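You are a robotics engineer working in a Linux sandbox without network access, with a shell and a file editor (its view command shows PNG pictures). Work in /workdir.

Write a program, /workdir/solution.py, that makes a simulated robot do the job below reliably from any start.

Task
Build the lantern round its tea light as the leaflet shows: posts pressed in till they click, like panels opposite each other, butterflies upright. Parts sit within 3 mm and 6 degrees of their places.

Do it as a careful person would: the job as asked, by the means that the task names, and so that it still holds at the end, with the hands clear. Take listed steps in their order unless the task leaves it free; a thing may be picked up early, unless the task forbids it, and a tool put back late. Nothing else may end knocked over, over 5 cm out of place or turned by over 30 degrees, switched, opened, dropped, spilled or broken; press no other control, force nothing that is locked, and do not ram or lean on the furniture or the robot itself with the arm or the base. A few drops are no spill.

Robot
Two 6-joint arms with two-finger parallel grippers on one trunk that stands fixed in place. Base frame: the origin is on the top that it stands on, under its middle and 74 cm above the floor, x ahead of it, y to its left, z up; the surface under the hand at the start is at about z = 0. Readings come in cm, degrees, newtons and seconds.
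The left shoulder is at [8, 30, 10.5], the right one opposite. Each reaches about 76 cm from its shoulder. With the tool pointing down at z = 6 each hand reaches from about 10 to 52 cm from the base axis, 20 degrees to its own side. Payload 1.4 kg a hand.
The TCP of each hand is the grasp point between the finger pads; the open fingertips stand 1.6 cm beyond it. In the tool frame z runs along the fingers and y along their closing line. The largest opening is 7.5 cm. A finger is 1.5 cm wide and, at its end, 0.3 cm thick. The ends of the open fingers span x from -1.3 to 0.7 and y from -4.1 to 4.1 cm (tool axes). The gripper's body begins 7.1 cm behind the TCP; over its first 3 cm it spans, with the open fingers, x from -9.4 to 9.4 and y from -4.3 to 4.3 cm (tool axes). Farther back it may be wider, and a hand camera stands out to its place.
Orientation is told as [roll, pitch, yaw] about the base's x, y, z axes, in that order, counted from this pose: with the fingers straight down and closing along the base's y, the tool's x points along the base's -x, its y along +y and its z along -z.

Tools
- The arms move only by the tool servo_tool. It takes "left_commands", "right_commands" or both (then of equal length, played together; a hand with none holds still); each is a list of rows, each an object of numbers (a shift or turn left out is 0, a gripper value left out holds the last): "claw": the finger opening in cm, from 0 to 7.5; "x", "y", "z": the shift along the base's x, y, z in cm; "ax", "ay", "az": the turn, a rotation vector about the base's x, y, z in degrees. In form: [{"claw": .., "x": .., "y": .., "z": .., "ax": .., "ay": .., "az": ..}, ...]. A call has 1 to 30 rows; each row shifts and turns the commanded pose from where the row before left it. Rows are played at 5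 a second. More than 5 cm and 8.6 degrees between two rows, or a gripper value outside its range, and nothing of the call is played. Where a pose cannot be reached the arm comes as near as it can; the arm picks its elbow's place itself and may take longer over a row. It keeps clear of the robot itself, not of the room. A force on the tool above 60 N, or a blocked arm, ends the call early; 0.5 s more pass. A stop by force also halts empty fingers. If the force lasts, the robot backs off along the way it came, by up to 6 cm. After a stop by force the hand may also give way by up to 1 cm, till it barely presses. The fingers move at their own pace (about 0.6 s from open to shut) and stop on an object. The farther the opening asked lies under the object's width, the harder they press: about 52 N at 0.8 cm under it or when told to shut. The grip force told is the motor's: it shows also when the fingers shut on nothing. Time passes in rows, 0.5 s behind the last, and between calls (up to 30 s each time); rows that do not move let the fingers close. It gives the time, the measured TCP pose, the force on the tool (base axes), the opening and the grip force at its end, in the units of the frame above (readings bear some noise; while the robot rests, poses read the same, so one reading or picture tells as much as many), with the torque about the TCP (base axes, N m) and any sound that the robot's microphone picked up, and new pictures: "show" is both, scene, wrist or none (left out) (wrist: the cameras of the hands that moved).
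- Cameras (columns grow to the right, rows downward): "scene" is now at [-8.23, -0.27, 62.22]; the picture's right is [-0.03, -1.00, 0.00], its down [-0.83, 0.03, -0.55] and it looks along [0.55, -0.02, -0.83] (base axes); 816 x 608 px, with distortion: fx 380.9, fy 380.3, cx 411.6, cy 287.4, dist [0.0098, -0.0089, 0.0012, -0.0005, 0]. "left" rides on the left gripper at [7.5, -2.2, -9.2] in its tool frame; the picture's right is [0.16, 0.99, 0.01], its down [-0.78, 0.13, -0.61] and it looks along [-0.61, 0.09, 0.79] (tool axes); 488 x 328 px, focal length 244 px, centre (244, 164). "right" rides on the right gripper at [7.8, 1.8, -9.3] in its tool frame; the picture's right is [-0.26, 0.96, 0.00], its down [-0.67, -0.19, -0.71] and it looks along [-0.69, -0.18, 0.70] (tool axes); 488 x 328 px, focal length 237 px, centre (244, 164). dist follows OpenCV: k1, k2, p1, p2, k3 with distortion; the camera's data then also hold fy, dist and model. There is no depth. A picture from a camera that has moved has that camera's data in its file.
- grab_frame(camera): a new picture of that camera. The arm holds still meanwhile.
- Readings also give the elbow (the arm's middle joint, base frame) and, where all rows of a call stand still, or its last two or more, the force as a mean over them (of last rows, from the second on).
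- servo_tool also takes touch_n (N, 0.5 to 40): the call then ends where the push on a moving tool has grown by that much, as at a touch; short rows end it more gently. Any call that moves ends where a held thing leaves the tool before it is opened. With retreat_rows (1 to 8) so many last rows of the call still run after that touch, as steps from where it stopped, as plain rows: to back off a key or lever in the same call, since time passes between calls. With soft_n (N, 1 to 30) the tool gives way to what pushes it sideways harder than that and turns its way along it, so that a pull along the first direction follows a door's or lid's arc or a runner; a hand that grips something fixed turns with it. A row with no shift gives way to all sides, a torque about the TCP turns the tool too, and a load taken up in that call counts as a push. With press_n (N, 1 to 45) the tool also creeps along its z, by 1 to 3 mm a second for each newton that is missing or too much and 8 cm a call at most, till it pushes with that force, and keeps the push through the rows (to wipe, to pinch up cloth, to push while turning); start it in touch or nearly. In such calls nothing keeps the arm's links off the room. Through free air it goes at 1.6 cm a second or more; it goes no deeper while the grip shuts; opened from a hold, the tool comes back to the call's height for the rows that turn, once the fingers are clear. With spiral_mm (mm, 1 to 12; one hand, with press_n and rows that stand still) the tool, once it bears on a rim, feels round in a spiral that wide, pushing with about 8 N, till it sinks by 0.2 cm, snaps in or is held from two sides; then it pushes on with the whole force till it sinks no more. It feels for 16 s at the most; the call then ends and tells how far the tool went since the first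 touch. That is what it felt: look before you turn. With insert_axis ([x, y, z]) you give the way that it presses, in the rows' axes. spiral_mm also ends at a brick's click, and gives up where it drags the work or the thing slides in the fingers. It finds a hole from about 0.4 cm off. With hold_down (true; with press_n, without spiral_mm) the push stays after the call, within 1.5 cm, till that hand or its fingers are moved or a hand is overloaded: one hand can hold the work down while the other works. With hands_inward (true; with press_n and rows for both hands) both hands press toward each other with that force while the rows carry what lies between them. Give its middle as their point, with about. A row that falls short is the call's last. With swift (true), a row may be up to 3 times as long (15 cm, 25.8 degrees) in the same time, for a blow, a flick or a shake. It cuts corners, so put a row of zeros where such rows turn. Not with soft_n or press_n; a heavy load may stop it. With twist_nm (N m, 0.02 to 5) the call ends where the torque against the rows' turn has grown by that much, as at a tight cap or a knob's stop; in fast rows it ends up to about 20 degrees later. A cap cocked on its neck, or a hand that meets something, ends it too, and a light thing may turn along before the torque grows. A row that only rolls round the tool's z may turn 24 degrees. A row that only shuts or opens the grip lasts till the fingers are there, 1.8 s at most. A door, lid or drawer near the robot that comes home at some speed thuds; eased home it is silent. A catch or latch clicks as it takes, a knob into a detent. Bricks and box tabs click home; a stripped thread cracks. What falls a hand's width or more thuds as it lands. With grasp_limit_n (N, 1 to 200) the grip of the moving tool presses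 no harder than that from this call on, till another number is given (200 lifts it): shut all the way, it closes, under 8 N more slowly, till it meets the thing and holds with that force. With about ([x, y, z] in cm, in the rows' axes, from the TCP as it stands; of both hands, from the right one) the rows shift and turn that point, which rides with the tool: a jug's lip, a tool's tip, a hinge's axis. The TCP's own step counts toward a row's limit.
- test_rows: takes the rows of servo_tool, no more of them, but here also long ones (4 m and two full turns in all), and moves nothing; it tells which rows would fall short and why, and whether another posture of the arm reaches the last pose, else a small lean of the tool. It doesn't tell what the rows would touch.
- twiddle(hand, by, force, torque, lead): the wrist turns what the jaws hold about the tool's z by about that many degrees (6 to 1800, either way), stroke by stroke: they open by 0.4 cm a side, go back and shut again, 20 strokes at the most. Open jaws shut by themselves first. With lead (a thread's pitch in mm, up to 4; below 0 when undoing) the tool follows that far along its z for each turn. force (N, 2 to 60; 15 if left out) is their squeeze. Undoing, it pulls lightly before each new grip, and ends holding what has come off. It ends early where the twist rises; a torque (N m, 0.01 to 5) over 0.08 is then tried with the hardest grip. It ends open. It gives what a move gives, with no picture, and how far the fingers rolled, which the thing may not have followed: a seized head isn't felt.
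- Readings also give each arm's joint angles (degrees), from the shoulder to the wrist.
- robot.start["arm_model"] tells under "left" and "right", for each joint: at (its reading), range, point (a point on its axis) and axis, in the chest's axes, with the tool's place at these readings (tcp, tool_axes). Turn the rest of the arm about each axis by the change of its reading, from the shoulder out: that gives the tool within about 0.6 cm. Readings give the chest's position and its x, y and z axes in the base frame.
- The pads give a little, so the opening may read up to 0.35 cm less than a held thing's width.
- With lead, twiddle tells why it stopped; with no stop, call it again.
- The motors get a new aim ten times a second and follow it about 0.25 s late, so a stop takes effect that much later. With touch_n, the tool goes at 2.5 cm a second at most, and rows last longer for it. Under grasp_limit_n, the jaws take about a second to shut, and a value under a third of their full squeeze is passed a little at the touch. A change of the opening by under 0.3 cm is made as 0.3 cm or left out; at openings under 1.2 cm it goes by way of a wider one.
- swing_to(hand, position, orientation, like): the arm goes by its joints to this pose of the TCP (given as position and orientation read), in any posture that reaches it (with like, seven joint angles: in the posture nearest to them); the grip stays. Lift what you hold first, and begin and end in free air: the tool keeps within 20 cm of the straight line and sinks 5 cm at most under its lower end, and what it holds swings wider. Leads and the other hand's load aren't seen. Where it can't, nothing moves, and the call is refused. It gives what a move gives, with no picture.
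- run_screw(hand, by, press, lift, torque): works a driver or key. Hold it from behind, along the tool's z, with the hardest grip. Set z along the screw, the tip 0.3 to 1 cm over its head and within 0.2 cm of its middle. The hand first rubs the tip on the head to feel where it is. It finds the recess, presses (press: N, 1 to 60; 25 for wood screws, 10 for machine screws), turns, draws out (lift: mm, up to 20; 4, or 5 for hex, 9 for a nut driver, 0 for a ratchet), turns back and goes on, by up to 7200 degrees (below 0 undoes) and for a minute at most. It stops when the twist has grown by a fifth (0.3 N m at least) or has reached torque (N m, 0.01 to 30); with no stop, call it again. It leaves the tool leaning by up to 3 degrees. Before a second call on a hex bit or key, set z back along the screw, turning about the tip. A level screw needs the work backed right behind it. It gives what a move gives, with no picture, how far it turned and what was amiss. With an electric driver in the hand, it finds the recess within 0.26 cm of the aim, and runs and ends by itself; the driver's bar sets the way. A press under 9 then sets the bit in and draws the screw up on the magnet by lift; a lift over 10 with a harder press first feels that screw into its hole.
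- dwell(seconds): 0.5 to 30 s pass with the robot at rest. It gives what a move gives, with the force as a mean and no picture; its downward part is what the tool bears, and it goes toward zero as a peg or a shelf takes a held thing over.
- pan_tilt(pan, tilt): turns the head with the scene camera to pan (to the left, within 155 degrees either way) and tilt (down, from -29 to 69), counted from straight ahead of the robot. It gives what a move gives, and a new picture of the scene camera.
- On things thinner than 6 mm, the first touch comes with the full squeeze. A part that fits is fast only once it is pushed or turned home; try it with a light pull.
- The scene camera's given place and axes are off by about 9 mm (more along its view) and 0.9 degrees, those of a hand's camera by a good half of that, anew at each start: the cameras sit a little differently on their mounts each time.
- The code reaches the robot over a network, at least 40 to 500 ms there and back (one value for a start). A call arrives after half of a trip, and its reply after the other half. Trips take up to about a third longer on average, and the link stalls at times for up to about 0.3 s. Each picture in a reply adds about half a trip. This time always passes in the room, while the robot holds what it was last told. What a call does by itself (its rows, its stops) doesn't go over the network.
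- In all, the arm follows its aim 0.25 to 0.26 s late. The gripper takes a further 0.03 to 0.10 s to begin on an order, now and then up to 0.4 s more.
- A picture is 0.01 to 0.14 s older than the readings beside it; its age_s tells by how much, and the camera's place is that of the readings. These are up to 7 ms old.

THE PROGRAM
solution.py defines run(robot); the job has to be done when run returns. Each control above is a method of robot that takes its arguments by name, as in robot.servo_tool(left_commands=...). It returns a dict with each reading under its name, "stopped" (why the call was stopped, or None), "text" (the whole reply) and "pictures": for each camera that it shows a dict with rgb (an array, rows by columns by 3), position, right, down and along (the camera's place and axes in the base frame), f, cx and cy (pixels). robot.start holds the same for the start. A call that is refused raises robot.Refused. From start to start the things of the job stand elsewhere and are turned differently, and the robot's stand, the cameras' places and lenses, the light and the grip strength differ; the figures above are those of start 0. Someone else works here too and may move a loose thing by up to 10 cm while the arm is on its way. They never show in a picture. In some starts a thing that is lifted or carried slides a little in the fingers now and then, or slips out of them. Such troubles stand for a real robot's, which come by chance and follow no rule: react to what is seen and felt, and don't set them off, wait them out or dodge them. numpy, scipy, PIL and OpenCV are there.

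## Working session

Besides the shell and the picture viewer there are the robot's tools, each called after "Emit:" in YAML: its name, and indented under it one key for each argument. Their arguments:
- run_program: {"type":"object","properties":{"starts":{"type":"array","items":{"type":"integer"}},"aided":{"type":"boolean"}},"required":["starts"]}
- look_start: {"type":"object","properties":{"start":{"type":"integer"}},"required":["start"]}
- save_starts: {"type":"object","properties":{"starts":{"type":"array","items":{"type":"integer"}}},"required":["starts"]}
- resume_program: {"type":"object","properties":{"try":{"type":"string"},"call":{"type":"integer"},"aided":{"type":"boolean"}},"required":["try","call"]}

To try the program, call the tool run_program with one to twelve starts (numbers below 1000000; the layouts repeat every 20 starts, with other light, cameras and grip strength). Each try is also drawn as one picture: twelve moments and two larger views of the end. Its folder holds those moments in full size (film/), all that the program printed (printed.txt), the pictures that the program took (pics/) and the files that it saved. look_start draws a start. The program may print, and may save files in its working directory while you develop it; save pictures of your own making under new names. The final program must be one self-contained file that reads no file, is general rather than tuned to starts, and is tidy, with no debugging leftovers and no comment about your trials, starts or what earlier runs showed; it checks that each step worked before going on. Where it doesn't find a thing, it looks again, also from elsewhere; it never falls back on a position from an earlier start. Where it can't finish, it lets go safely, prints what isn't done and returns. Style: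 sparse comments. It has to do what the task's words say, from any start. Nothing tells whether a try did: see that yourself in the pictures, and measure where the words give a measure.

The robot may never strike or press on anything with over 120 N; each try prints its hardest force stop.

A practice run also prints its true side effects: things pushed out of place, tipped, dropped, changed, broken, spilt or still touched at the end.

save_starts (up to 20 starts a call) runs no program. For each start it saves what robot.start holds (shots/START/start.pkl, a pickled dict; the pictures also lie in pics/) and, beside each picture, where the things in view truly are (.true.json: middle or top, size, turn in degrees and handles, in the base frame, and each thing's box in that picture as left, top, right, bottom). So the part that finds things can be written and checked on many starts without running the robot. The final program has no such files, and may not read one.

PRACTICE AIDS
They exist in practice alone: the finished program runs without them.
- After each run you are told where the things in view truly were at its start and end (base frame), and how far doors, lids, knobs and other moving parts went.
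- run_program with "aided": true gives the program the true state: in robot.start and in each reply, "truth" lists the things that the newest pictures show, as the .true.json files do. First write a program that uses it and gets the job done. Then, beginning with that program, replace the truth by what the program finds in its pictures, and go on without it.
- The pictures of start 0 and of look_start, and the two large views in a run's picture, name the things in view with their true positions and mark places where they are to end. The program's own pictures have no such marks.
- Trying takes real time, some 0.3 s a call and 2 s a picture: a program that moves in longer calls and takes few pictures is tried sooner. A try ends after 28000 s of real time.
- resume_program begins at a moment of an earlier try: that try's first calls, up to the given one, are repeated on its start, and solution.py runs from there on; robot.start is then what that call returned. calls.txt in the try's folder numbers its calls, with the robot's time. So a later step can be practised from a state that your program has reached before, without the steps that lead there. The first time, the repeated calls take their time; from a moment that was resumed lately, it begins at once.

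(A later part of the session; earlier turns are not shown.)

Emit:
run_program:
  starts: [111,112,113,114,115,116,117,120,121,122,123,124]

```text
start 111: the program ran to its end; ended at 783 s after 368 calls; force stops 0; side effects: none; picture: runs/031_start111/film.png
truly, at the start (base frame, cm): square lantern base middle [29.4, -3.9, 0.9], turned -25.0 degrees; teal butterfly panel middle [12.6, 14.7, 5.2], turned -80.0 degrees; purple flower panel middle [16.6, 15.4, 5.2], turned -80.0 degrees; teal butterfly panel middle [20.7, 16.1, 5.2], turned -80.0 degrees; purple flower panel middle [24.7, 16.8, 5.2], turned -80.0 degrees; white wax tea light middle [22.4, -32.1, 1.7], turned 43.0 degrees; lantern roof middle [32.9, -26.4, 3.7], turned -142.0 degrees; grooved post middle [13.6, 7.7, 5.2], turned -31.0 degrees; grooved post middle [17.6, 8.4, 5.2], turned 176.0 degrees; grooved post middle [21.7, 9.1, 5.2], turned 139.0 degrees; grooved post middle [25.7, 9.8, 5.2], turned -84.0 degrees; roof board middle [27.2, -25.2, 0.5], turned -67.0 degrees; pink napkin middle [35.1, -54.6, 1.5], its own corners [[32.0, -58.3, 0.0], [25.7, -53.4, 0.0], [29.4, -44.5, 0.0], [47.6, -61.0, 0.0]], 32% lying open; panel rack middle [18.8, 13.4, 1.1], turned -80.0 degrees; lantern leaflet middle [48.6, 0.1, 12.8], turned -69.0 degrees
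truly, at the end (base frame, cm): square lantern base middle [29.4, -3.8, 0.9], turned -26.0 degrees; teal butterfly panel middle [26.0, -2.2, 5.6], turned -116.0 degrees; purple flower panel middle [30.9, -0.5, 5.6], turned -26.0 degrees; teal butterfly panel middle [32.7, -5.4, 5.6], turned -116.0 degrees; purple flower panel middle [27.7, -7.2, 5.6], turned -26.0 degrees; white wax tea light middle [29.3, -3.8, 2.1], turned 101.0 degrees; lantern roof middle [32.9, -26.4, 3.7], turned -142.0 degrees; grooved post middle [34.3, -2.1, 5.3], turned -26.0 degrees; grooved post middle [31.1, -8.8, 5.3], turned 154.0 degrees; grooved post middle [27.7, 1.2, 5.3], turned 154.0 degrees; grooved post middle [24.4, -5.5, 5.3], turned -116.0 degrees; pink napkin middle [35.1, -54.6, 1.5], its own corners [[32.0, -58.3, 0.0], [25.7, -53.4, 0.0], [29.4, -44.5, 0.0], [47.6, -61.0, 0.0]], 32% lying open; roof board middle [27.2, -25.2, 0.5], turned -67.0 degrees; panel rack middle [18.7, 13.4, 1.1], turned -79.0 degrees
Stopped: unsupported operand type(s) for -: 'NoneType' and 'float'. Not built in: roof.

start 112: the program ran to its end; ended at 700 s after 420 calls; force stops 0; side effects: none; picture: runs/031_start112/film.png
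truly, at the start (base frame, cm): square lantern base middle [27.0, -9.3, 0.6], turned 72.0 degrees; teal butterfly panel middle [24.3, 10.4, 4.9], turned -95.0 degrees; purple flower panel middle [28.3, 10.1, 4.9], turned -95.0 degrees; teal butterfly panel middle [32.4, 9.7, 4.9], turned -95.0 degrees; purple flower panel middle [36.5, 9.3, 4.9], turned -95.0 degrees; white wax tea light middle [27.7, -22.5, 1.6], turned 101.0 degrees; lantern roof middle [38.4, -30.1, 3.6], turned 89.0 degrees; grooved post middle [23.6, 3.5, 4.9], turned -116.0 degrees; grooved post middle [27.7, 3.1, 4.9], turned -30.0 degrees; grooved post middle [31.8, 2.7, 4.9], turned 71.0 degrees; grooved post middle [35.8, 2.3, 4.9], turned 22.0 degrees; roof board middle [33.7, -25.3, 0.3], turned -76.0 degrees; panel rack middle [30.1, 7.6, 0.8], turned -95.0 degrees; lantern leaflet middle [57.7, -5.7, 12.2], turned -72.0 degrees; pink napkin middle [40.2, -60.7, 1.2], its own corners [[36.7, -64.1, -0.3], [30.9, -58.6, -0.3], [35.3, -50.1, -0.3], [52.0, -68.1, -0.3]], 32% lying open
truly, at the end (base frame, cm): square lantern base middle [27.0, -9.3, 0.6], turned 72.0 degrees; teal butterfly panel middle [23.5, -8.1, 5.3], turned -108.0 degrees; purple flower panel middle [28.1, -5.8, 5.3], turned 162.0 degrees; lantern roof middle [27.0, -9.3, 11.9], turned 162.0 degrees; grooved post middle [24.7, -4.6, 5.0], turned -18.0 degrees; grooved post middle [22.3, -11.6, 5.0], turned 162.0 degrees; roof board middle [33.7, -25.3, 0.3], turned -76.0 degrees; pink napkin middle [40.2, -60.7, 1.2], its own corners [[36.7, -64.1, -0.3], [30.9, -58.6, -0.3], [35.3, -50.1, -0.3], [52.0, -68.1, -0.3]], 32% lying open; panel rack middle [30.2, 7.6, 0.8], turned -95.0 degrees
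The lantern is built.

start 113: the program ran to its end; ended at 971 s after 484 calls; force stops 0; side effects: none; picture: runs/031_start113/film.png
truly, at the start (base frame, cm): square lantern base middle [27.4, -2.8, 0.6], turned -76.0 degrees; teal butterfly panel middle [21.2, 21.4, 4.7], turned -67.0 degrees; purple flower panel middle [24.6, 22.9, 4.7], turned -67.0 degrees; teal butterfly panel middle [28.5, 24.4, 4.7], turned -67.0 degrees; purple flower panel middle [32.1, 25.9, 4.7], turned -67.0 degrees; white wax tea light middle [33.3, -20.4, 1.5], turned -48.0 degrees; lantern roof middle [43.1, -14.7, 3.4], turned 4.0 degrees; grooved post middle [23.6, 15.1, 4.7], turned -42.0 degrees; grooved post middle [27.2, 16.6, 4.7], turned 46.0 degrees; grooved post middle [30.8, 18.1, 4.7], turned -136.0 degrees; grooved post middle [34.5, 19.6, 4.7], turned 55.0 degrees; roof board middle [36.9, -16.8, 0.2], turned -78.0 degrees; panel rack middle [27.3, 21.5, 0.7], turned -67.0 degrees; pink napkin middle [44.9, -47.8, 1.2], its own corners [[41.8, -51.6, -0.3], [35.4, -46.7, -0.3], [39.0, -37.8, -0.3], [57.4, -54.1, -0.3]], 32% lying open; lantern leaflet middle [58.9, 0.4, 12.3], turned -77.0 degrees
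truly, at the end (base frame, cm): square lantern base middle [27.4, -2.8, 0.6], turned -76.0 degrees; teal butterfly panel middle [28.2, -6.2, 5.1], turned -166.0 degrees; purple flower panel middle [30.8, -2.0, 5.1], turned -76.0 degrees; teal butterfly panel middle [26.5, 0.6, 5.1], turned 14.0 degrees; purple flower panel middle [23.9, -3.7, 5.1], turned -76.0 degrees; white wax tea light middle [27.4, -2.9, 1.8], turned -15.0 degrees; lantern roof middle [27.3, -2.8, 11.4], turned 14.0 degrees; grooved post middle [31.7, -5.4, 4.8], turned -76.0 degrees; grooved post middle [23.1, -0.3, 4.8], turned 14.0 degrees; grooved post middle [30.0, 1.5, 4.8], turned 103.0 degrees; grooved post middle [24.8, -7.1, 4.8], turned -76.0 degrees; pink napkin middle [44.9, -47.8, 1.2], its own corners [[41.8, -51.6, -0.3], [35.4, -46.7, -0.3], [39.0, -37.8, -0.3], [57.4, -54.1, -0.3]], 32% lying open; panel rack middle [27.3, 21.5, 0.7], turned -67.0 degrees; roof board middle [36.9, -16.8, 0.2], turned -78.0 degrees
The lantern is built.

start 114: the program ran to its end; ended at 846 s after 439 calls; force stops 0; side effects: none; picture: runs/031_start114/film.png
truly, at the start (base frame, cm): square lantern base middle [28.0, -4.9, 0.0], turned 11.0 degrees; teal butterfly panel middle [16.1, 11.2, 4.2], turned -75.0 degrees; purple flower panel middle [20.0, 12.3, 4.2], turned -75.0 degrees; teal butterfly panel middle [23.9, 13.3, 4.2], turned -75.0 degrees; purple flower panel middle [27.8, 14.4, 4.2], turned -75.0 degrees; white wax tea light middle [28.0, -17.4, 1.0], turned 94.0 degrees; lantern roof middle [38.7, -16.1, 2.6], turned -48.0 degrees; grooved post middle [18.1, 4.6, 4.2], turned -23.0 degrees; grooved post middle [22.0, 5.6, 4.2], turned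 159.0 degrees; grooved post middle [25.9, 6.7, 4.2], turned 67.0 degrees; grooved post middle [29.8, 7.7, 4.2], turned 118.0 degrees; roof board middle [31.8, -21.3, -0.4], turned -95.0 degrees; panel rack middle [22.8, 10.6, 0.1], turned -75.0 degrees; pink napkin middle [39.0, -56.2, 0.6], its own corners [[35.8, -59.9, -0.9], [29.5, -55.0, -0.9], [33.3, -46.1, -0.9], [51.5, -62.6, -0.9]], 32% lying open; lantern leaflet middle [54.5, -1.2, 11.7], turned -83.0 degrees
truly, at the end (base frame, cm): square lantern base middle [28.1, -4.9, 0.0], turned 12.0 degrees; teal butterfly panel middle [28.9, -8.4, 4.6], turned -168.0 degrees; purple flower panel middle [31.7, -4.2, 4.6], turned -79.0 degrees; teal butterfly panel middle [27.4, -1.3, 4.6], turned 12.0 degrees; purple flower panel middle [24.5, -5.6, 4.6], turned -78.0 degrees; lantern roof middle [28.1, -4.9, 11.1], turned -78.0 degrees; grooved post middle [25.3, -9.2, 4.3], turned -168.0 degrees; grooved post middle [23.8, -2.1, 4.3], turned -169.0 degrees; grooved post middle [30.9, -0.6, 4.3], turned 12.0 degrees; grooved post middle [32.4, -7.7, 4.3], turned 102.0 degrees; pink napkin middle [39.0, -56.2, 0.6], its own corners [[35.8, -59.9, -0.9], [29.5, -55.0, -0.9], [33.3, -46.1, -0.9], [51.5, -62.6, -0.9]], 32% lying open; roof board middle [31.8, -21.3, -0.4], turned -95.0 degrees; panel rack middle [23.0, 10.7, 0.1], turned -74.0 degrees
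The lantern is built.

start 115: the program ran to its end; ended at 715 s after 407 calls; force stops 0; side effects: none; picture: runs/031_start115/film.png
truly, at the start (base frame, cm): square lantern base middle [28.2, -2.7, 0.3], turned -92.0 degrees; teal butterfly panel middle [18.0, 12.5, 4.5], turned -78.0 degrees; purple flower panel middle [21.9, 13.4, 4.5], turned -78.0 degrees; teal butterfly panel middle [25.8, 14.2, 4.5], turned -78.0 degrees; purple flower panel middle [29.7, 15.0, 4.5], turned -78.0 degrees; white wax tea light middle [19.9, -21.6, 1.2], turned 4.0 degrees; lantern roof middle [22.1, -33.4, 2.7], turned 17.0 degrees; grooved post middle [19.2, 5.8, 4.5], turned 175.0 degrees; grooved post middle [23.1, 6.6, 4.5], turned -68.0 degrees; grooved post middle [27.0, 7.5, 4.5], turned 50.0 degrees; grooved post middle [30.9, 8.3, 4.5], turned 174.0 degrees; roof board middle [26.7, -25.4, -0.1], turned -87.0 degrees; lantern leaflet middle [50.1, -9.0, 12.5], turned -86.0 degrees; panel rack middle [24.1, 11.5, 0.5], turned -78.0 degrees; pink napkin middle [34.0, -57.8, 0.9], its own corners [[30.6, -61.2, -0.6], [24.7, -55.7, -0.6], [29.2, -47.2, -0.6], [45.9, -65.3, -0.6]], 32% lying open
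truly, at the end (base frame, cm): square lantern base middle [28.2, -2.6, 0.3], turned -92.0 degrees; teal butterfly panel middle [28.0, -6.2, 4.9], turned 178.0 degrees; purple flower panel middle [31.8, -2.7, 4.9], turned -92.0 degrees; teal butterfly panel middle [28.3, 1.0, 4.9], turned -2.0 degrees; purple flower panel middle [24.5, -2.5, 4.9], turned -92.0 degrees; lantern roof middle [28.2, -2.6, 11.3], turned 88.0 degrees; grooved post middle [31.9, 0.9, 4.6], turned 178.0 degrees; grooved post middle [31.6, -6.3, 4.6], turned -1.0 degrees; grooved post middle [24.7, 1.1, 4.6], turned -2.0 degrees; grooved post middle [24.4, -6.1, 4.6], turned -91.0 degrees; pink napkin middle [34.0, -57.8, 0.9], its own corners [[30.6, -61.2, -0.6], [24.7, -55.7, -0.6], [29.2, -47.2, -0.6], [45.9, -65.3, -0.6]], 32% lying open; roof board middle [26.7, -25.4, -0.1], turned -87.0 degrees; panel rack middle [24.1, 11.5, 0.5], turned -78.0 degrees; lantern leaflet middle [50.1, -9.0, 12.5], turned -86.0 degrees
The lantern is built.

start 116: the program ran to its end; ended at 760 s after 413 calls; force stops 0; side effects: none; picture: runs/031_start116/film.png
truly, at the start (base frame, cm): square lantern base middle [31.3, -6.5, 0.2], turned 41.0 degrees; teal butterfly panel middle [26.5, 16.9, 4.4], turned -88.0 degrees; purple flower panel middle [30.6, 17.1, 4.4], turned -88.0 degrees; teal butterfly panel middle [34.4, 17.2, 4.4], turned -88.0 degrees; purple flower panel middle [38.2, 17.4, 4.4], turned -88.0 degrees; white wax tea light middle [25.6, -20.9, 1.1], turned 43.0 degrees; lantern roof middle [33.0, -25.8, 3.0], turned 83.0 degrees; grooved post middle [26.7, 10.1, 4.4], turned -86.0 degrees; grooved post middle [30.7, 10.2, 4.4], turned 41.0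 degrees; grooved post middle [34.7, 10.4, 4.4], turned 76.0 degrees; grooved post middle [38.7, 10.6, 4.4], turned -72.0 degrees; roof board middle [29.6, -24.2, -0.2], turned -102.0 degrees; panel rack middle [32.5, 14.9, 0.4], turned -88.0 degrees; lantern leaflet middle [54.1, -14.7, 12.2], turned -91.0 degrees; pink napkin middle [29.3, -55.0, 0.8], its own corners [[25.3, -57.8, -0.7], [20.5, -51.4, -0.7], [26.4, -43.8, -0.7], [39.8, -64.4, -0.7]], 32% lying open
truly, at the end (base frame, cm): square lantern base middle [31.3, -6.5, 0.2], turned 42.0 degrees; teal butterfly panel middle [28.9, -3.7, 4.8], turned -138.0 degrees; purple flower panel middle [28.6, -9.0, 4.8], turned -48.0 degrees; teal butterfly panel middle [33.7, -9.2, 4.8], turned -138.0 degrees; purple flower panel middle [34.0, -4.1, 4.8], turned -48.0 degrees; lantern roof middle [31.4, -6.5, 11.2], turned 131.0 degrees; grooved post middle [36.4, -6.8, 4.5], turned -138.0 degrees; grooved post middle [31.0, -11.6, 4.5], turned -49.0 degrees; grooved post middle [26.2, -6.2, 4.5], turned 132.0 degrees; grooved post middle [31.6, -1.4, 4.5], turned -139.0 degrees; pink napkin middle [29.3, -55.0, 0.8], its own corners [[25.3, -57.8, -0.7], [20.5, -51.4, -0.7], [26.4, -43.8, -0.7], [39.8, -64.4, -0.7]], 32% lying open; roof board middle [29.6, -24.2, -0.2], turned -102.0 degrees; panel rack middle [32.8, 14.9, 0.4], turned -88.0 degrees; lantern leaflet middle [54.1, -14.7, 12.2], turned -91.0 degrees
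The lantern is built.

start 117: the program ran to its end; ended at 833 s after 456 calls; force stops 0; side effects: none; picture: runs/031_start117/film.png
truly, at the start (base frame, cm): square lantern base middle [24.5, -0.2, 0.4], turned -120.0 degrees; teal butterfly panel middle [24.0, 20.8, 4.7], turned -93.0 degrees; purple flower panel middle [28.2, 20.6, 4.7], turned -93.0 degrees; teal butterfly panel middle [32.4, 20.4, 4.7], turned -93.0 degrees; purple flower panel middle [36.5, 20.2, 4.7], turned -93.0 degrees; white wax tea light middle [25.7, -25.0, 1.2], turned 179.0 degrees; lantern roof middle [21.3, -17.8, 3.2], turned 84.0 degrees; grooved post middle [23.5, 13.7, 4.7], turned -49.0 degrees; grooved post middle [27.6, 13.5, 4.7], turned 72.0 degrees; grooved post middle [31.8, 13.3, 4.7], turned -4.0 degrees; grooved post middle [35.9, 13.1, 4.7], turned 171.0 degrees; panel rack middle [29.9, 18.1, 0.5], turned -93.0 degrees; roof board middle [22.0, -19.3, -0.1], turned -94.0 degrees; lantern leaflet middle [54.3, -7.8, 11.8], turned -105.0 degrees; pink napkin middle [23.2, -51.9, 0.9], its own corners [[19.0, -54.4, -0.6], [14.7, -47.7, -0.6], [21.0, -40.5, -0.6], [33.0, -62.0, -0.6]], 32% lying open
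truly, at the end (base frame, cm): square lantern base middle [24.4, -0.2, 0.4], turned -119.0 degrees; teal butterfly panel middle [27.7, -2.1, 5.1], turned -120.0 degrees; purple flower panel middle [22.5, -3.5, 5.1], turned -30.0 degrees; teal butterfly panel middle [21.2, 1.6, 5.1], turned -120.0 degrees; purple flower panel middle [26.2, 3.0, 5.1], turned -30.0 degrees; lantern roof middle [24.4, -0.2, 11.8], turned 150.0 degrees; grooved post middle [19.3, -1.7, 4.8], turned -29.0 degrees; grooved post middle [29.6, 1.2, 4.8], turned 61.0 degrees; grooved post middle [25.9, -5.4, 4.8], turned -29.0 degrees; grooved post middle [23.0, 4.9, 4.8], turned 151.0 degrees; pink napkin middle [23.2, -51.9, 0.9], its own corners [[19.0, -54.4, -0.6], [14.7, -47.7, -0.6], [21.0, -40.5, -0.6], [33.0, -62.0, -0.6]], 32% lying open; roof board middle [22.0, -19.3, -0.1], turned -94.0 degrees; panel rack middle [29.9, 18.1, 0.5], turned -92.0 degrees
The lantern is built.

start 120: the program ran to its end; ended at 820 s after 390 calls; force stops 0; side effects: none; picture: runs/031_start120/film.png
truly, at the start (base frame, cm): square lantern base middle [24.5, -2.5, 0.9], turned -96.0 degrees; teal butterfly panel middle [24.1, 19.4, 5.1], turned -92.0 degrees; purple flower panel middle [28.1, 19.3, 5.1], turned -92.0 degrees; teal butterfly panel middle [32.1, 19.2, 5.1], turned -92.0 degrees; purple flower panel middle [36.1, 19.0, 5.1], turned -92.0 degrees; white wax tea light middle [24.7, -16.5, 1.8], turned 24.0 degrees; lantern roof middle [31.1, -28.0, 3.7], turned -120.0 degrees; grooved post middle [23.6, 12.6, 5.1], turned 153.0 degrees; grooved post middle [27.6, 12.4, 5.1], turned 121.0 degrees; grooved post middle [31.6, 12.3, 5.1], turned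 -52.0 degrees; grooved post middle [35.7, 12.2, 5.1], turned -61.0 degrees; roof board middle [28.1, -21.5, 0.5], turned -102.0 degrees; panel rack middle [29.8, 16.9, 1.1], turned -92.0 degrees; lantern leaflet middle [57.0, -8.5, 13.1], turned -94.0 degrees; pink napkin middle [27.9, -54.4, 1.5], its own corners [[23.9, -57.2, 0.0], [19.1, -50.8, 0.0], [25.0, -43.2, 0.0], [38.3, -63.8, 0.0]], 32% lying open
truly, at the end (base frame, cm): square lantern base middle [24.5, -2.5, 0.9], turned -95.0 degrees; teal butterfly panel middle [24.2, -6.1, 5.5], turned -5.0 degrees; purple flower panel middle [28.2, -2.8, 5.5], turned -95.0 degrees; teal butterfly panel middle [24.8, 1.1, 5.5], turned -5.0 degrees; purple flower panel middle [20.9, -2.2, 5.5], turned -95.0 degrees; lantern roof middle [24.6, -2.6, 12.0], turned -5.0 degrees; grooved post middle [27.8, -6.5, 5.2], turned 175.0 degrees; grooved post middle [28.5, 0.8, 5.2], turned -95.0 degrees; grooved post middle [21.2, 1.4, 5.2], turned -95.0 degrees; grooved post middle [20.6, -5.8, 5.2], turned 175.0 degrees; pink napkin middle [27.9, -54.4, 1.5], its own corners [[23.9, -57.2, 0.0], [19.1, -50.8, 0.0], [25.0, -43.2, 0.0], [38.3, -63.8, 0.0]], 32% lying open; roof board middle [28.1, -21.5, 0.5], turned -102.0 degrees; panel rack middle [29.8, 16.9, 1.1], turned -92.0 degrees
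The lantern is built.

start 121: the program ran to its end; ended at 818 s after 457 calls; force stops 0; side effects: none; picture: runs/031_start121/film.png
truly, at the start (base frame, cm): square lantern base middle [20.6, -10.6, 0.5], turned -15.0 degrees; teal butterfly panel middle [11.7, 13.4, 4.7], turned -78.0 degrees; purple flower panel middle [15.4, 14.2, 4.7], turned -78.0 degrees; teal butterfly panel middle [19.6, 15.0, 4.7], turned -78.0 degrees; purple flower panel middle [23.5, 15.8, 4.7], turned -78.0 degrees; white wax tea light middle [22.8, -21.6, 1.3], turned 20.0 degrees; lantern roof middle [33.3, -29.6, 3.2], turned -41.0 degrees; grooved post middle [12.9, 6.6, 4.7], turned -64.0 degrees; grooved post middle [16.8, 7.4, 4.7], turned 140.0 degrees; grooved post middle [20.8, 8.3, 4.7], turned -144.0 degrees; grooved post middle [24.7, 9.1, 4.7], turned 130.0 degrees; roof board middle [27.5, -26.1, 0.1], turned -85.0 degrees; lantern leaflet middle [47.2, -4.5, 11.9], turned -72.0 degrees; panel rack middle [17.9, 12.3, 0.7], turned -78.0 degrees; pink napkin middle [37.7, -57.1, 1.1], its own corners [[34.7, -61.0, -0.4], [28.2, -56.2, -0.4], [31.6, -47.2, -0.4], [50.4, -63.1, -0.4]], 32% lying open
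truly, at the end (base frame, cm): square lantern base middle [20.6, -10.6, 0.5], turned -15.0 degrees; teal butterfly panel middle [24.1, -11.5, 5.1], turned -105.0 degrees; purple flower panel middle [19.6, -14.1, 5.1], turned 165.0 degrees; teal butterfly panel middle [17.1, -9.7, 5.1], turned -105.0 degrees; purple flower panel middle [21.5, -7.1, 5.1], turned -15.0 degrees; lantern roof middle [20.6, -10.6, 11.6], turned 75.0 degrees; grooved post middle [18.0, -6.1, 4.8], turned -104.0 degrees; grooved post middle [16.2, -13.2, 4.8], turned 75.0 degrees; grooved post middle [25.0, -8.0, 4.8], turned -105.0 degrees; grooved post middle [23.2, -15.0, 4.8], turned 165.0 degrees; roof board middle [27.5, -26.1, 0.1], turned -85.0 degrees; pink napkin middle [37.7, -57.1, 1.1], its own corners [[34.7, -61.0, -0.4], [28.2, -56.2, -0.4], [31.6, -47.2, -0.4], [50.4, -63.1, -0.4]], 32% lying open; panel rack middle [17.8, 12.3, 0.7], turned -78.0 degrees
The lantern is built.

start 122: the program ran to its end; ended at 787 s after 420 calls; force stops 0; side effects: none; picture: runs/031_start122/film.png
truly, at the start (base frame, cm): square lantern base middle [28.0, -1.0, 0.9], turned 39.0 degrees; teal butterfly panel middle [27.4, 18.2, 5.0], turned -91.0 degrees; purple flower panel middle [23.5, 18.2, 5.0], turned -91.0 degrees; teal butterfly panel middle [31.4, 18.1, 5.0], turned -91.0 degrees; purple flower panel middle [35.3, 18.0, 5.0], turned -91.0 degrees; white wax tea light middle [25.4, -19.1, 1.7], turned 39.0 degrees; lantern roof middle [37.4, -16.6, 3.3], turned 100.0 degrees; grooved post middle [23.1, 11.5, 5.0], turned -94.0 degrees; grooved post middle [27.1, 11.4, 5.0], turned -59.0 degrees; grooved post middle [31.0, 11.3, 5.0],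 turned -107.0 degrees; grooved post middle [35.0, 11.2, 5.0], turned -66.0 degrees; roof board middle [29.5, -22.5, 0.4], turned -87.0 degrees; panel rack middle [29.1, 15.9, 1.0], turned -91.0 degrees; lantern leaflet middle [52.9, 6.1, 12.6], turned -88.0 degrees; pink napkin middle [33.1, -55.3, 1.5], its own corners [[29.3, -58.4, 0.0], [24.0, -52.4, 0.0], [29.2, -44.3, 0.0], [44.2, -63.8, 0.0]], 32% lying open
truly, at the end (base frame, cm): square lantern base middle [28.0, -1.0, 0.9], turned 39.0 degrees; teal butterfly panel middle [25.3, -3.3, 5.4], turned -51.0 degrees; purple flower panel middle [30.3, -3.8, 5.4], turned -141.0 degrees; teal butterfly panel middle [30.8, 1.2, 5.4], turned -51.0 degrees; purple flower panel middle [25.8, 1.8, 5.4], turned -141.0 degrees; lantern roof middle [28.1, -1.0, 11.7], turned 129.0 degrees; grooved post middle [33.1, -1.6, 5.1], turned -140.0 degrees; grooved post middle [27.5, -6.1, 5.1], turned 39.0 degrees; grooved post middle [23.0, -0.5, 5.1], turned -141.0 degrees; grooved post middle [28.6, 4.0, 5.1], turned -141.0 degrees; pink napkin middle [33.1, -55.3, 1.5], its own corners [[29.3, -58.4, 0.0], [24.0, -52.4, 0.0], [29.2, -44.3, 0.0], [44.2, -63.8, 0.0]], 32% lying open; roof board middle [29.5, -22.5, 0.4], turned -87.0 degrees; panel rack middle [29.1, 15.9, 1.0], turned -91.0 degrees
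The lantern is built.

start 123: the program ran to its end; ended at 1081 s after 606 calls; force stops 0; side effects: none; picture: runs/031_start123/film.png
truly, at the start (base frame, cm): square lantern base middle [22.8, -1.1, 0.4], turned 16.0 degrees; teal butterfly panel middle [18.6, 18.3, 4.6], turned -78.0 degrees; purple flower panel middle [22.6, 19.1, 4.6], turned -78.0 degrees; teal butterfly panel middle [26.5, 19.9, 4.6], turned -78.0 degrees; purple flower panel middle [30.5, 20.7, 4.6], turned -78.0 degrees; white wax tea light middle [38.5, -26.0, 1.2], turned 57.0 degrees; lantern roof middle [35.7, -16.4, 3.1], turned 5.0 degrees; grooved post middle [19.8, 11.4, 4.6], turned -148.0 degrees; grooved post middle [23.7, 12.3, 4.6], turned -155.0 degrees; grooved post middle [27.7, 13.1, 4.6], turned 179.0 degrees; grooved post middle [31.7, 13.9, 4.6], turned 11.0 degrees; roof board middle [31.8, -22.4, -0.1], turned -80.0 degrees; panel rack middle [24.8, 17.2, 0.5], turned -78.0 degrees; pink napkin middle [44.2, -53.1, 1.0], its own corners [[41.1, -56.9, -0.5], [34.7, -52.1, -0.5], [38.2, -43.2, -0.5], [56.8, -59.1, -0.5]], 32% lying open; lantern leaflet middle [56.1, -4.5, 12.3], turned -82.0 degrees
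truly, at the end (base frame, cm): square lantern base middle [22.8, -1.2, 0.4], turned 16.0 degrees; teal butterfly panel middle [23.8, -4.7, 5.0], turned -164.0 degrees; purple flower panel middle [26.3, -0.1, 5.0], turned -74.0 degrees; teal butterfly panel middle [21.7, 2.3, 5.0], turned 16.0 degrees; purple flower panel middle [19.3, -2.2, 5.0], turned -74.0 degrees; lantern roof middle [22.8, -1.2, 11.5], turned 16.0 degrees; grooved post middle [27.3, -3.7, 4.7], turned -74.0 degrees; grooved post middle [18.3, 1.3, 4.7], turned -164.0 degrees; grooved post middle [25.3, 3.4, 4.7], turned 106.0 degrees; grooved post middle [20.3, -5.7, 4.7], turned -74.0 degrees; pink napkin middle [44.2, -53.1, 1.0], its own corners [[41.1, -56.9, -0.5], [34.7, -52.1, -0.5], [38.2, -43.2, -0.5], [56.8, -59.1, -0.5]], 32% lying open; roof board middle [31.8, -22.4, -0.1], turned -80.0 degrees; panel rack middle [24.7, 17.2, 0.5], turned -79.0 degrees
The lantern is built.

start 124: the program ran to its end; ended at 1078 s after 609 calls; force stops 0; side effects: none; picture: runs/031_start124/film.png
truly, at the start (base frame, cm): square lantern base middle [25.4, 0.4, 0.1], turned 99.0 degrees; teal butterfly panel middle [28.0, 20.4, 4.3], turned -113.0 degrees; purple flower panel middle [31.7, 18.9, 4.3], turned -113.0 degrees; teal butterfly panel middle [35.4, 17.3, 4.3], turned -113.0 degrees; purple flower panel middle [39.1, 15.8, 4.3], turned -113.0 degrees; white wax tea light middle [21.9, -18.1, 1.0], turned 58.0 degrees; lantern roof middle [33.6, -14.8, 2.6], turned 121.0 degrees; grooved post middle [25.1, 14.1, 4.3], turned 115.0 degrees; grooved post middle [28.9, 12.6, 4.3], turned 72.0 degrees; grooved post middle [32.6, 11.0, 4.3], turned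 -178.0 degrees; grooved post middle [36.3, 9.5, 4.3], turned -19.0 degrees; panel rack middle [32.5, 16.0, 0.3], turned -113.0 degrees; roof board middle [26.7, -20.3, -0.3], turned -91.0 degrees; lantern leaflet middle [55.0, -4.3, 12.1], turned -104.0 degrees; pink napkin middle [22.0, -53.2, 0.7], its own corners [[17.8, -55.5, -0.8], [13.7, -48.6, -0.8], [20.4, -41.7, -0.8], [31.4, -63.7, -0.8]], 32% lying open
truly, at the end (base frame, cm): square lantern base middle [25.4, 0.4, 0.1], turned 99.0 degrees; teal butterfly panel middle [26.0, -3.2, 4.7], turned 9.0 degrees; purple flower panel middle [29.1, 1.0, 4.7], turned 99.0 degrees; teal butterfly panel middle [24.9, 4.0, 4.7], turned -171.0 degrees; purple flower panel middle [21.9, -0.2, 4.7], turned 99.0 degrees; lantern roof middle [25.4, 0.4, 11.2], turned -171.0 degrees; grooved post middle [28.5, 4.6, 4.4], turned 99.0 degrees; grooved post middle [29.6, -2.6, 4.4], turned 9.0 degrees; grooved post middle [21.3, 3.4, 4.4], turned 99.0 degrees; grooved post middle [22.4, -3.8, 4.4], turned -81.0 degrees; pink napkin middle [22.0, -53.2, 0.7], its own corners [[17.8, -55.5, -0.8], [13.7, -48.6, -0.8], [20.4, -41.7, -0.8], [31.4, -63.7, -0.8]], 32% lying open; roof board middle [26.7, -20.3, -0.3], turned -91.0 degrees; panel rack middle [32.5, 16.0, 0.3], turned -113.0 degrees
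The lantern is built.
```

```bash
cd /workdir && tail -25 runs/031_start111/calls.txt | cut -c1-220; cat runs/031_start111/printed.txt; ls runs/031_start111/pics | tail; sed -n 1457,1700p solution.py
```

```text
344 730.6 s servo_tool
345 732.3 s servo_tool
346 734.0 s servo_tool
347 735.6 s servo_tool
348 737.3 s servo_tool
349 739.1 s servo_tool
350 740.2 s servo_tool
351 742.6 s servo_tool
352 743.7 s servo_tool
353 745.9 s servo_tool
354 747.8 s servo_tool
355 749.6 s servo_tool
356 751.5 s servo_tool
357 753.4 s servo_tool
358 754.9 s servo_tool
359 757.6 s servo_tool
360 761.1 s servo_tool
361 762.2 s servo_tool
362 762.8 s grab_frame
363 764.6 s swing_to
364 771.6 s servo_tool
365 775.6 s servo_tool
366 776.7 s servo_tool
367 779.0 s servo_tool
368 782.9 s servo_tool
Stopped: unsupported operand type(s) for -: 'NoneType' and 'float'. Not built in: roof.
400_left.json
400_left.png
402_left.json
402_left.png
411_left.json
411_left.png
412_scene.json
412_scene.png
416_right.json
416_right.png
# ---------------------------------------------------------------- knowing the bench

MIDDLE = np.array([28.0, 0, 0])
TABLE = (shift([25, 0, -5]), np.array([100, 100, 5]))
TOUCH = (1.2, 1.8, 2.3, 2.3)


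def poised(grip):
    """The grip, drawn back to just above the part."""
    return shift(Z * (2.5 - grip[2, 3])) @ grip


def above(boxes, level):
    """The boxes that stand out over the table and over this level."""
    return [(T, half) for T, half in boxes if T[2, 3] + np.abs(T[2, :3]) @ half > max(level, 0.1)]


class Bench:
    """Where the things are, and the ways to look at them."""

    def __init__(self, robot):
        self.robot, self.things, self.close_ups = robot, [], []
        self.lantern, self.rack, self.tea_light, self.roof = (
            kind(np.eye(4), 1.0) for kind in (Lantern, Rack, TeaLight, Roof))
        self.busy = self.held = None
        self.hold = np.eye(4)
        view = View(robot.grab_frame(camera="scene")["pictures"]["scene"])
        for pan, tilt in ((0, 56), (12, 62), (-12, 50), (0, 66)):
            grid = Grid(view)
            self.mat = upright([0, 0, 0], grid.heading())
            found = grid.locate(inv(self.mat) @ view.T)
            if found:
                break
            view = View(robot.pan_tilt(pan=pan, tilt=tilt)["pictures"]["scene"])
        else:
            raise Failed("the cutting mat is not to be seen")
        self.head = self.mat @ found[0]
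        self.arms = [Arm(robot, hand, self.mat) for hand in SIDE]

    def overview(self):
        view = View(self.robot.grab_frame(camera="scene")["pictures"]["scene"])
        view.T = self.head
        return view

    def boxes(self, but=None, margin=0.0):
        things = [thing for whole in self.things if whole is not but for thing in (whole, *whole.parts)]
        return [box for thing in things if thing is not but for box in thing.boxes(margin)]

    def obstacles(self, arm, but=None, later=False):
        """What the arm has to keep clear of, now or later, once the other one is parked."""
        other = self.other(arm)
        return [*self.boxes(but), *other.boxes(other.parked if later or other is self.busy else None), *arm.mast, TABLE]

    def standing(self, margin):
        return [box for whole in self.things for part in whole.parts for box in part.boxes(margin)]

    def forget(self, part):
        for group in (self.things, self.rack.parts, self.lantern.parts):
            if part in group:
                group.remove(part)

    @property
    def free_arms(self):
        return [self.busy] if self.held else [arm for arm in self.arms if not arm.offers]

    def other(self, arm):
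        return self.arms[arm is self.arms[0]]

    def park(self, arm):
        if norm(gap(arm.parking, arm.tool)[:3]) > 3 and not arm.offers:
            arm.travel(arm.parking, self.obstacles(arm))

    def engage(self, arm):
        """Clears the other arm out of the way, and calibrates this one on first use."""
        if arm is not self.busy:
            self.park(self.other(arm))
            self.busy = arm
        for turn in (0, 55, -55, 20, -25, 40, -40, 0):
            if arm.model.ready:
                return
            arm.travel(self.vantage(arm, apply(self.lantern.T, Z * BASE_TOP), 27, turn, 15, 5), self.obstacles(arm))
            if not arm.look(self.landmark).located:
                self.find_lantern()
        raise Failed(f"the {arm.hand} camera does not find the base")

    def landmark(self, view):
        """By how many grid cells a view has to be shifted to agree with the base's known place."""
        start = self.lantern.scan(view, 7, [0])[0][1]
        fit = self.lantern.fit([view], start)
        off = (self.lantern.T[:3, 3] - fit.T[:3, 3]) @ self.mat[:3, :3]
        if fit.share < 0.6 or norm(wrap(off, PITCH)) > 0.4:
            return None
        self.close_ups.append(view)
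        return self.mat[:3, :3] @ (off - wrap(off, PITCH))

    def vantage(self, arm, point, distance, turn=0, lean=5, room=2.5):
        """A pose from which the hand's camera looks down on the point, past what the hand holds; or None."""
        mount, boxes = arm.model.mount, self.obstacles(arm)
        rays = [mount[:3, :3] @ arm.lens.bearings([arm.lens.w * share, arm.lens.h / 3.8])
                for share in (self.held.windows if self.held else (0.5,))]
        if not rays:
            rays, lean = [unit(apply(self.hold, self.held.cue) - mount[:3, 3])], np.degrees(np.arcsin(self.hold[2, 0]))
        ways = [(abs(a) / 25 + abs(b) / 10 + abs(c) / 3, a, b, c) for a in (0, 25, -25, 50, -50, 80, -80, 110, -110)
                for b in (0, 10, -10, 20, -20, 30, -30, -42) for c in (0, 3, -3, 7, 12)]
        best = (1.0, None)
        for (_, a, b, c), ray in product(sorted(ways), rays):
            T = tool_pose(point, arm.bearing(point) + turn + a, lean + b)
            T = T @ shift(-mount[:3, 3] - ray * (distance + c))
            q = arm.model.joints(T)
            if joint_room(q) > 3 and abs(q[0]) < 115:
                best = max(best, (arm.room(q, boxes), T), key=first)
                if best[0] > room:
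                    break
        return best[1]

    def close_up(self, point, distance, turn=0, arm=None):
        favoured = arm or self.arms[int(point[1] < 0)]
        for arm in sorted(self.free_arms, key=lambda arm: arm is not favoured):
            if self.vantage(arm, point, distance, turn) is not None:
                self.engage(arm)
                arm.travel(self.vantage(arm, point, distance, turn), self.obstacles(arm))
                return arm.look()
        raise Failed("no hand camera can get a view")

    def outlooks(self):
        """Views of the whole bench, from ever more places."""
        yield self.overview()
        for arm in self.arms:
            self.park(arm)
        yield self.overview()
        if not self.held and any(arm.model.ready for arm in self.arms):
            spots = MIDDLE + [[-8, -22, 0], [7, -24, 0], [-8, 0, 0], [10, -4, 0], [-6, 20, 0], [8, 16, 0]]
            for spot in (self.lantern.T[:3, 3], *spots):
                if self.in_sight(spot, 30):
                    yield self.close_up(spot, 30)

    def in_sight(self, point, distance, turn=0):
        return any(self.vantage(arm, point, distance, turn) is not None for arm in self.free_arms)

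    def candidates(self, thing, view):
        """The likeliest places of the thing; only what was dropped may lie on or against another thing."""
        leaflets = [other for other in self.things if isinstance(other, Leaflet)]
        others, least = self.boxes(thing), thing.likely
        if isinstance(thing, Part) and thing.origin is not None:
            view.cover(self.standing(0.15) + [box for leaflet in leaflets for box in leaflet.boxes()])
            others, least = [], 0.9 * least
        found = thing.scan(view, 38, count=12, T=upright(MIDDLE + Z * thing.level * thing.k, heading(thing.T)))
        found = [(score, T) for score, T in found if clearance(T[None, :3, 3] * [1, 1, 0.4], others)[0] > 1.5
                 and all(apply(inv(leaflet.T), T[:3, 3])[0] < 0 for leaflet in leaflets)]
        return [T for score, T in found[:4] if score > least]

    def find_lantern(self):
        for view in self.outlooks():
            for T in self.candidates(self.lantern, view):
                fit = self.lantern.fit([view], T, scaling=1e-5 if self.close_ups else 0.04)
                if fit.share > 0.72:
                    self.lantern.move(fit.T)
                    self.lantern.k = fit.k
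                    return
        raise Failed("the base is not to be found")

    def find_rack(self):
        for view in self.outlooks():
            for T in self.candidates(self.rack, view):
                self.rack.move(T)
                return view
        raise Failed("the rack is not to be found")

    def find_loose(self, *guises):
        """Finds a part that may be anywhere, makes sure of it from close by, and gives the guise that fits."""
        for view in self.outlooks():
            for part in guises:
                for part.T in self.candidates(part, view)[:2]:
                    self.forget(part)
                    self.things.append(part)
                    middle = part.T[:3, 3] - Z * min(part.height / 2, 2.7)
                    for turn in (30, -30):
                        if self.in_sight(middle, 23, turn):
                            part.sighting = self.close_up(middle, 23, turn)
                            if part.spot(part.sighting, 3, self.standing(0.05)):
                                return part
                    self.forget(part)
        raise Failed(f"the {guises[0].name} is not to be found")

    def survey(self):
        leaflet = Leaflet(shift(MIDDLE + X * 17))
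        score, leaflet.T = leaflet.scan(self.overview(), 24)[0]
        if score > leaflet.likely:
            self.things.append(leaflet)
        self.find_lantern()
        self.things.append(self.lantern)
        self.resize(self.lantern.k)
        self.rack.stock(self.find_rack())
        self.things.append(self.rack)
        for self.roof.T in self.candidates(self.roof, self.overview())[:1]:
            self.things.append(self.roof)
        self.engage(self.arms[1])
        self.resize(self.lantern.fit(self.close_ups[-3:], self.lantern.T, scaling=0.02).k)

    def resize(self, k):
        for thing in (self.lantern, self.rack, self.tea_light, self.roof, *self.rack.parts):
            thing.T[2, 3] *= k / thing.k
            thing.k = k

    def track(self, view, hiding=(), least=0.0):
        """Follows the lantern's small shifts, if over the least; tells whether the view shows it about there."""
        lantern = self.lantern
        start = upright(lantern.T[:3, 3] * [1, 1, 0], heading(lantern.T))
        spread = (0.3, 0.3, 0.002 if view.located else 0.1, 0.01, 0.01, 1.5)
        hiding = [*self.boxes(lantern, 0.1), *hiding]
        fit = lantern.fit([view], start, hiding, spread, (5, 3, 2, 1.5, 1.5))
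        if fit.share < 0.6:
            start = lantern.scan(view, 2, range(-8, 9, 2), T=start)[0][1]
            fit = best_fit([fit, lantern.fit([view], start, hiding, spread)])
        off = gap(fit.T, lantern.T)
        if fit.share < 0.5 or fit.count < 20:
            return False
        if norm(off * [1, 1, 0, 0, 0, 0.1]) >= least:
            lantern.move(fit.T)
        return True

    def in_the_way(self, tool, margin=0.15):
        return self.held.boxes(margin, tool @ self.hold) if self.held else []


# ---------------------------------------------------------------- building


class Builder(Bench):
    """Takes the parts, one by one, and builds them in.

    A grip is the tool's pose in the part's frame, and a seat the part's pose in the lantern's frame.
    The held part's pose in the tool's frame is grasp when it is taken, and hold as it was last seen.
    """

    def __init__(self, robot):
        super().__init__(robot)
        self.grasp, self.slid, self.placed = self.hold, 0.0, None

    def strain(self, arm, poses, boxes, openings):
        """How awkward these poses are for the arm."""
        joints = [arm.model.joints(T) for T in poses]
        free = min(map(joint_room, joints))
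        room = min(arm.room(q, boxes, openings, False) for q in joints) if free > 2.5 else 0
```

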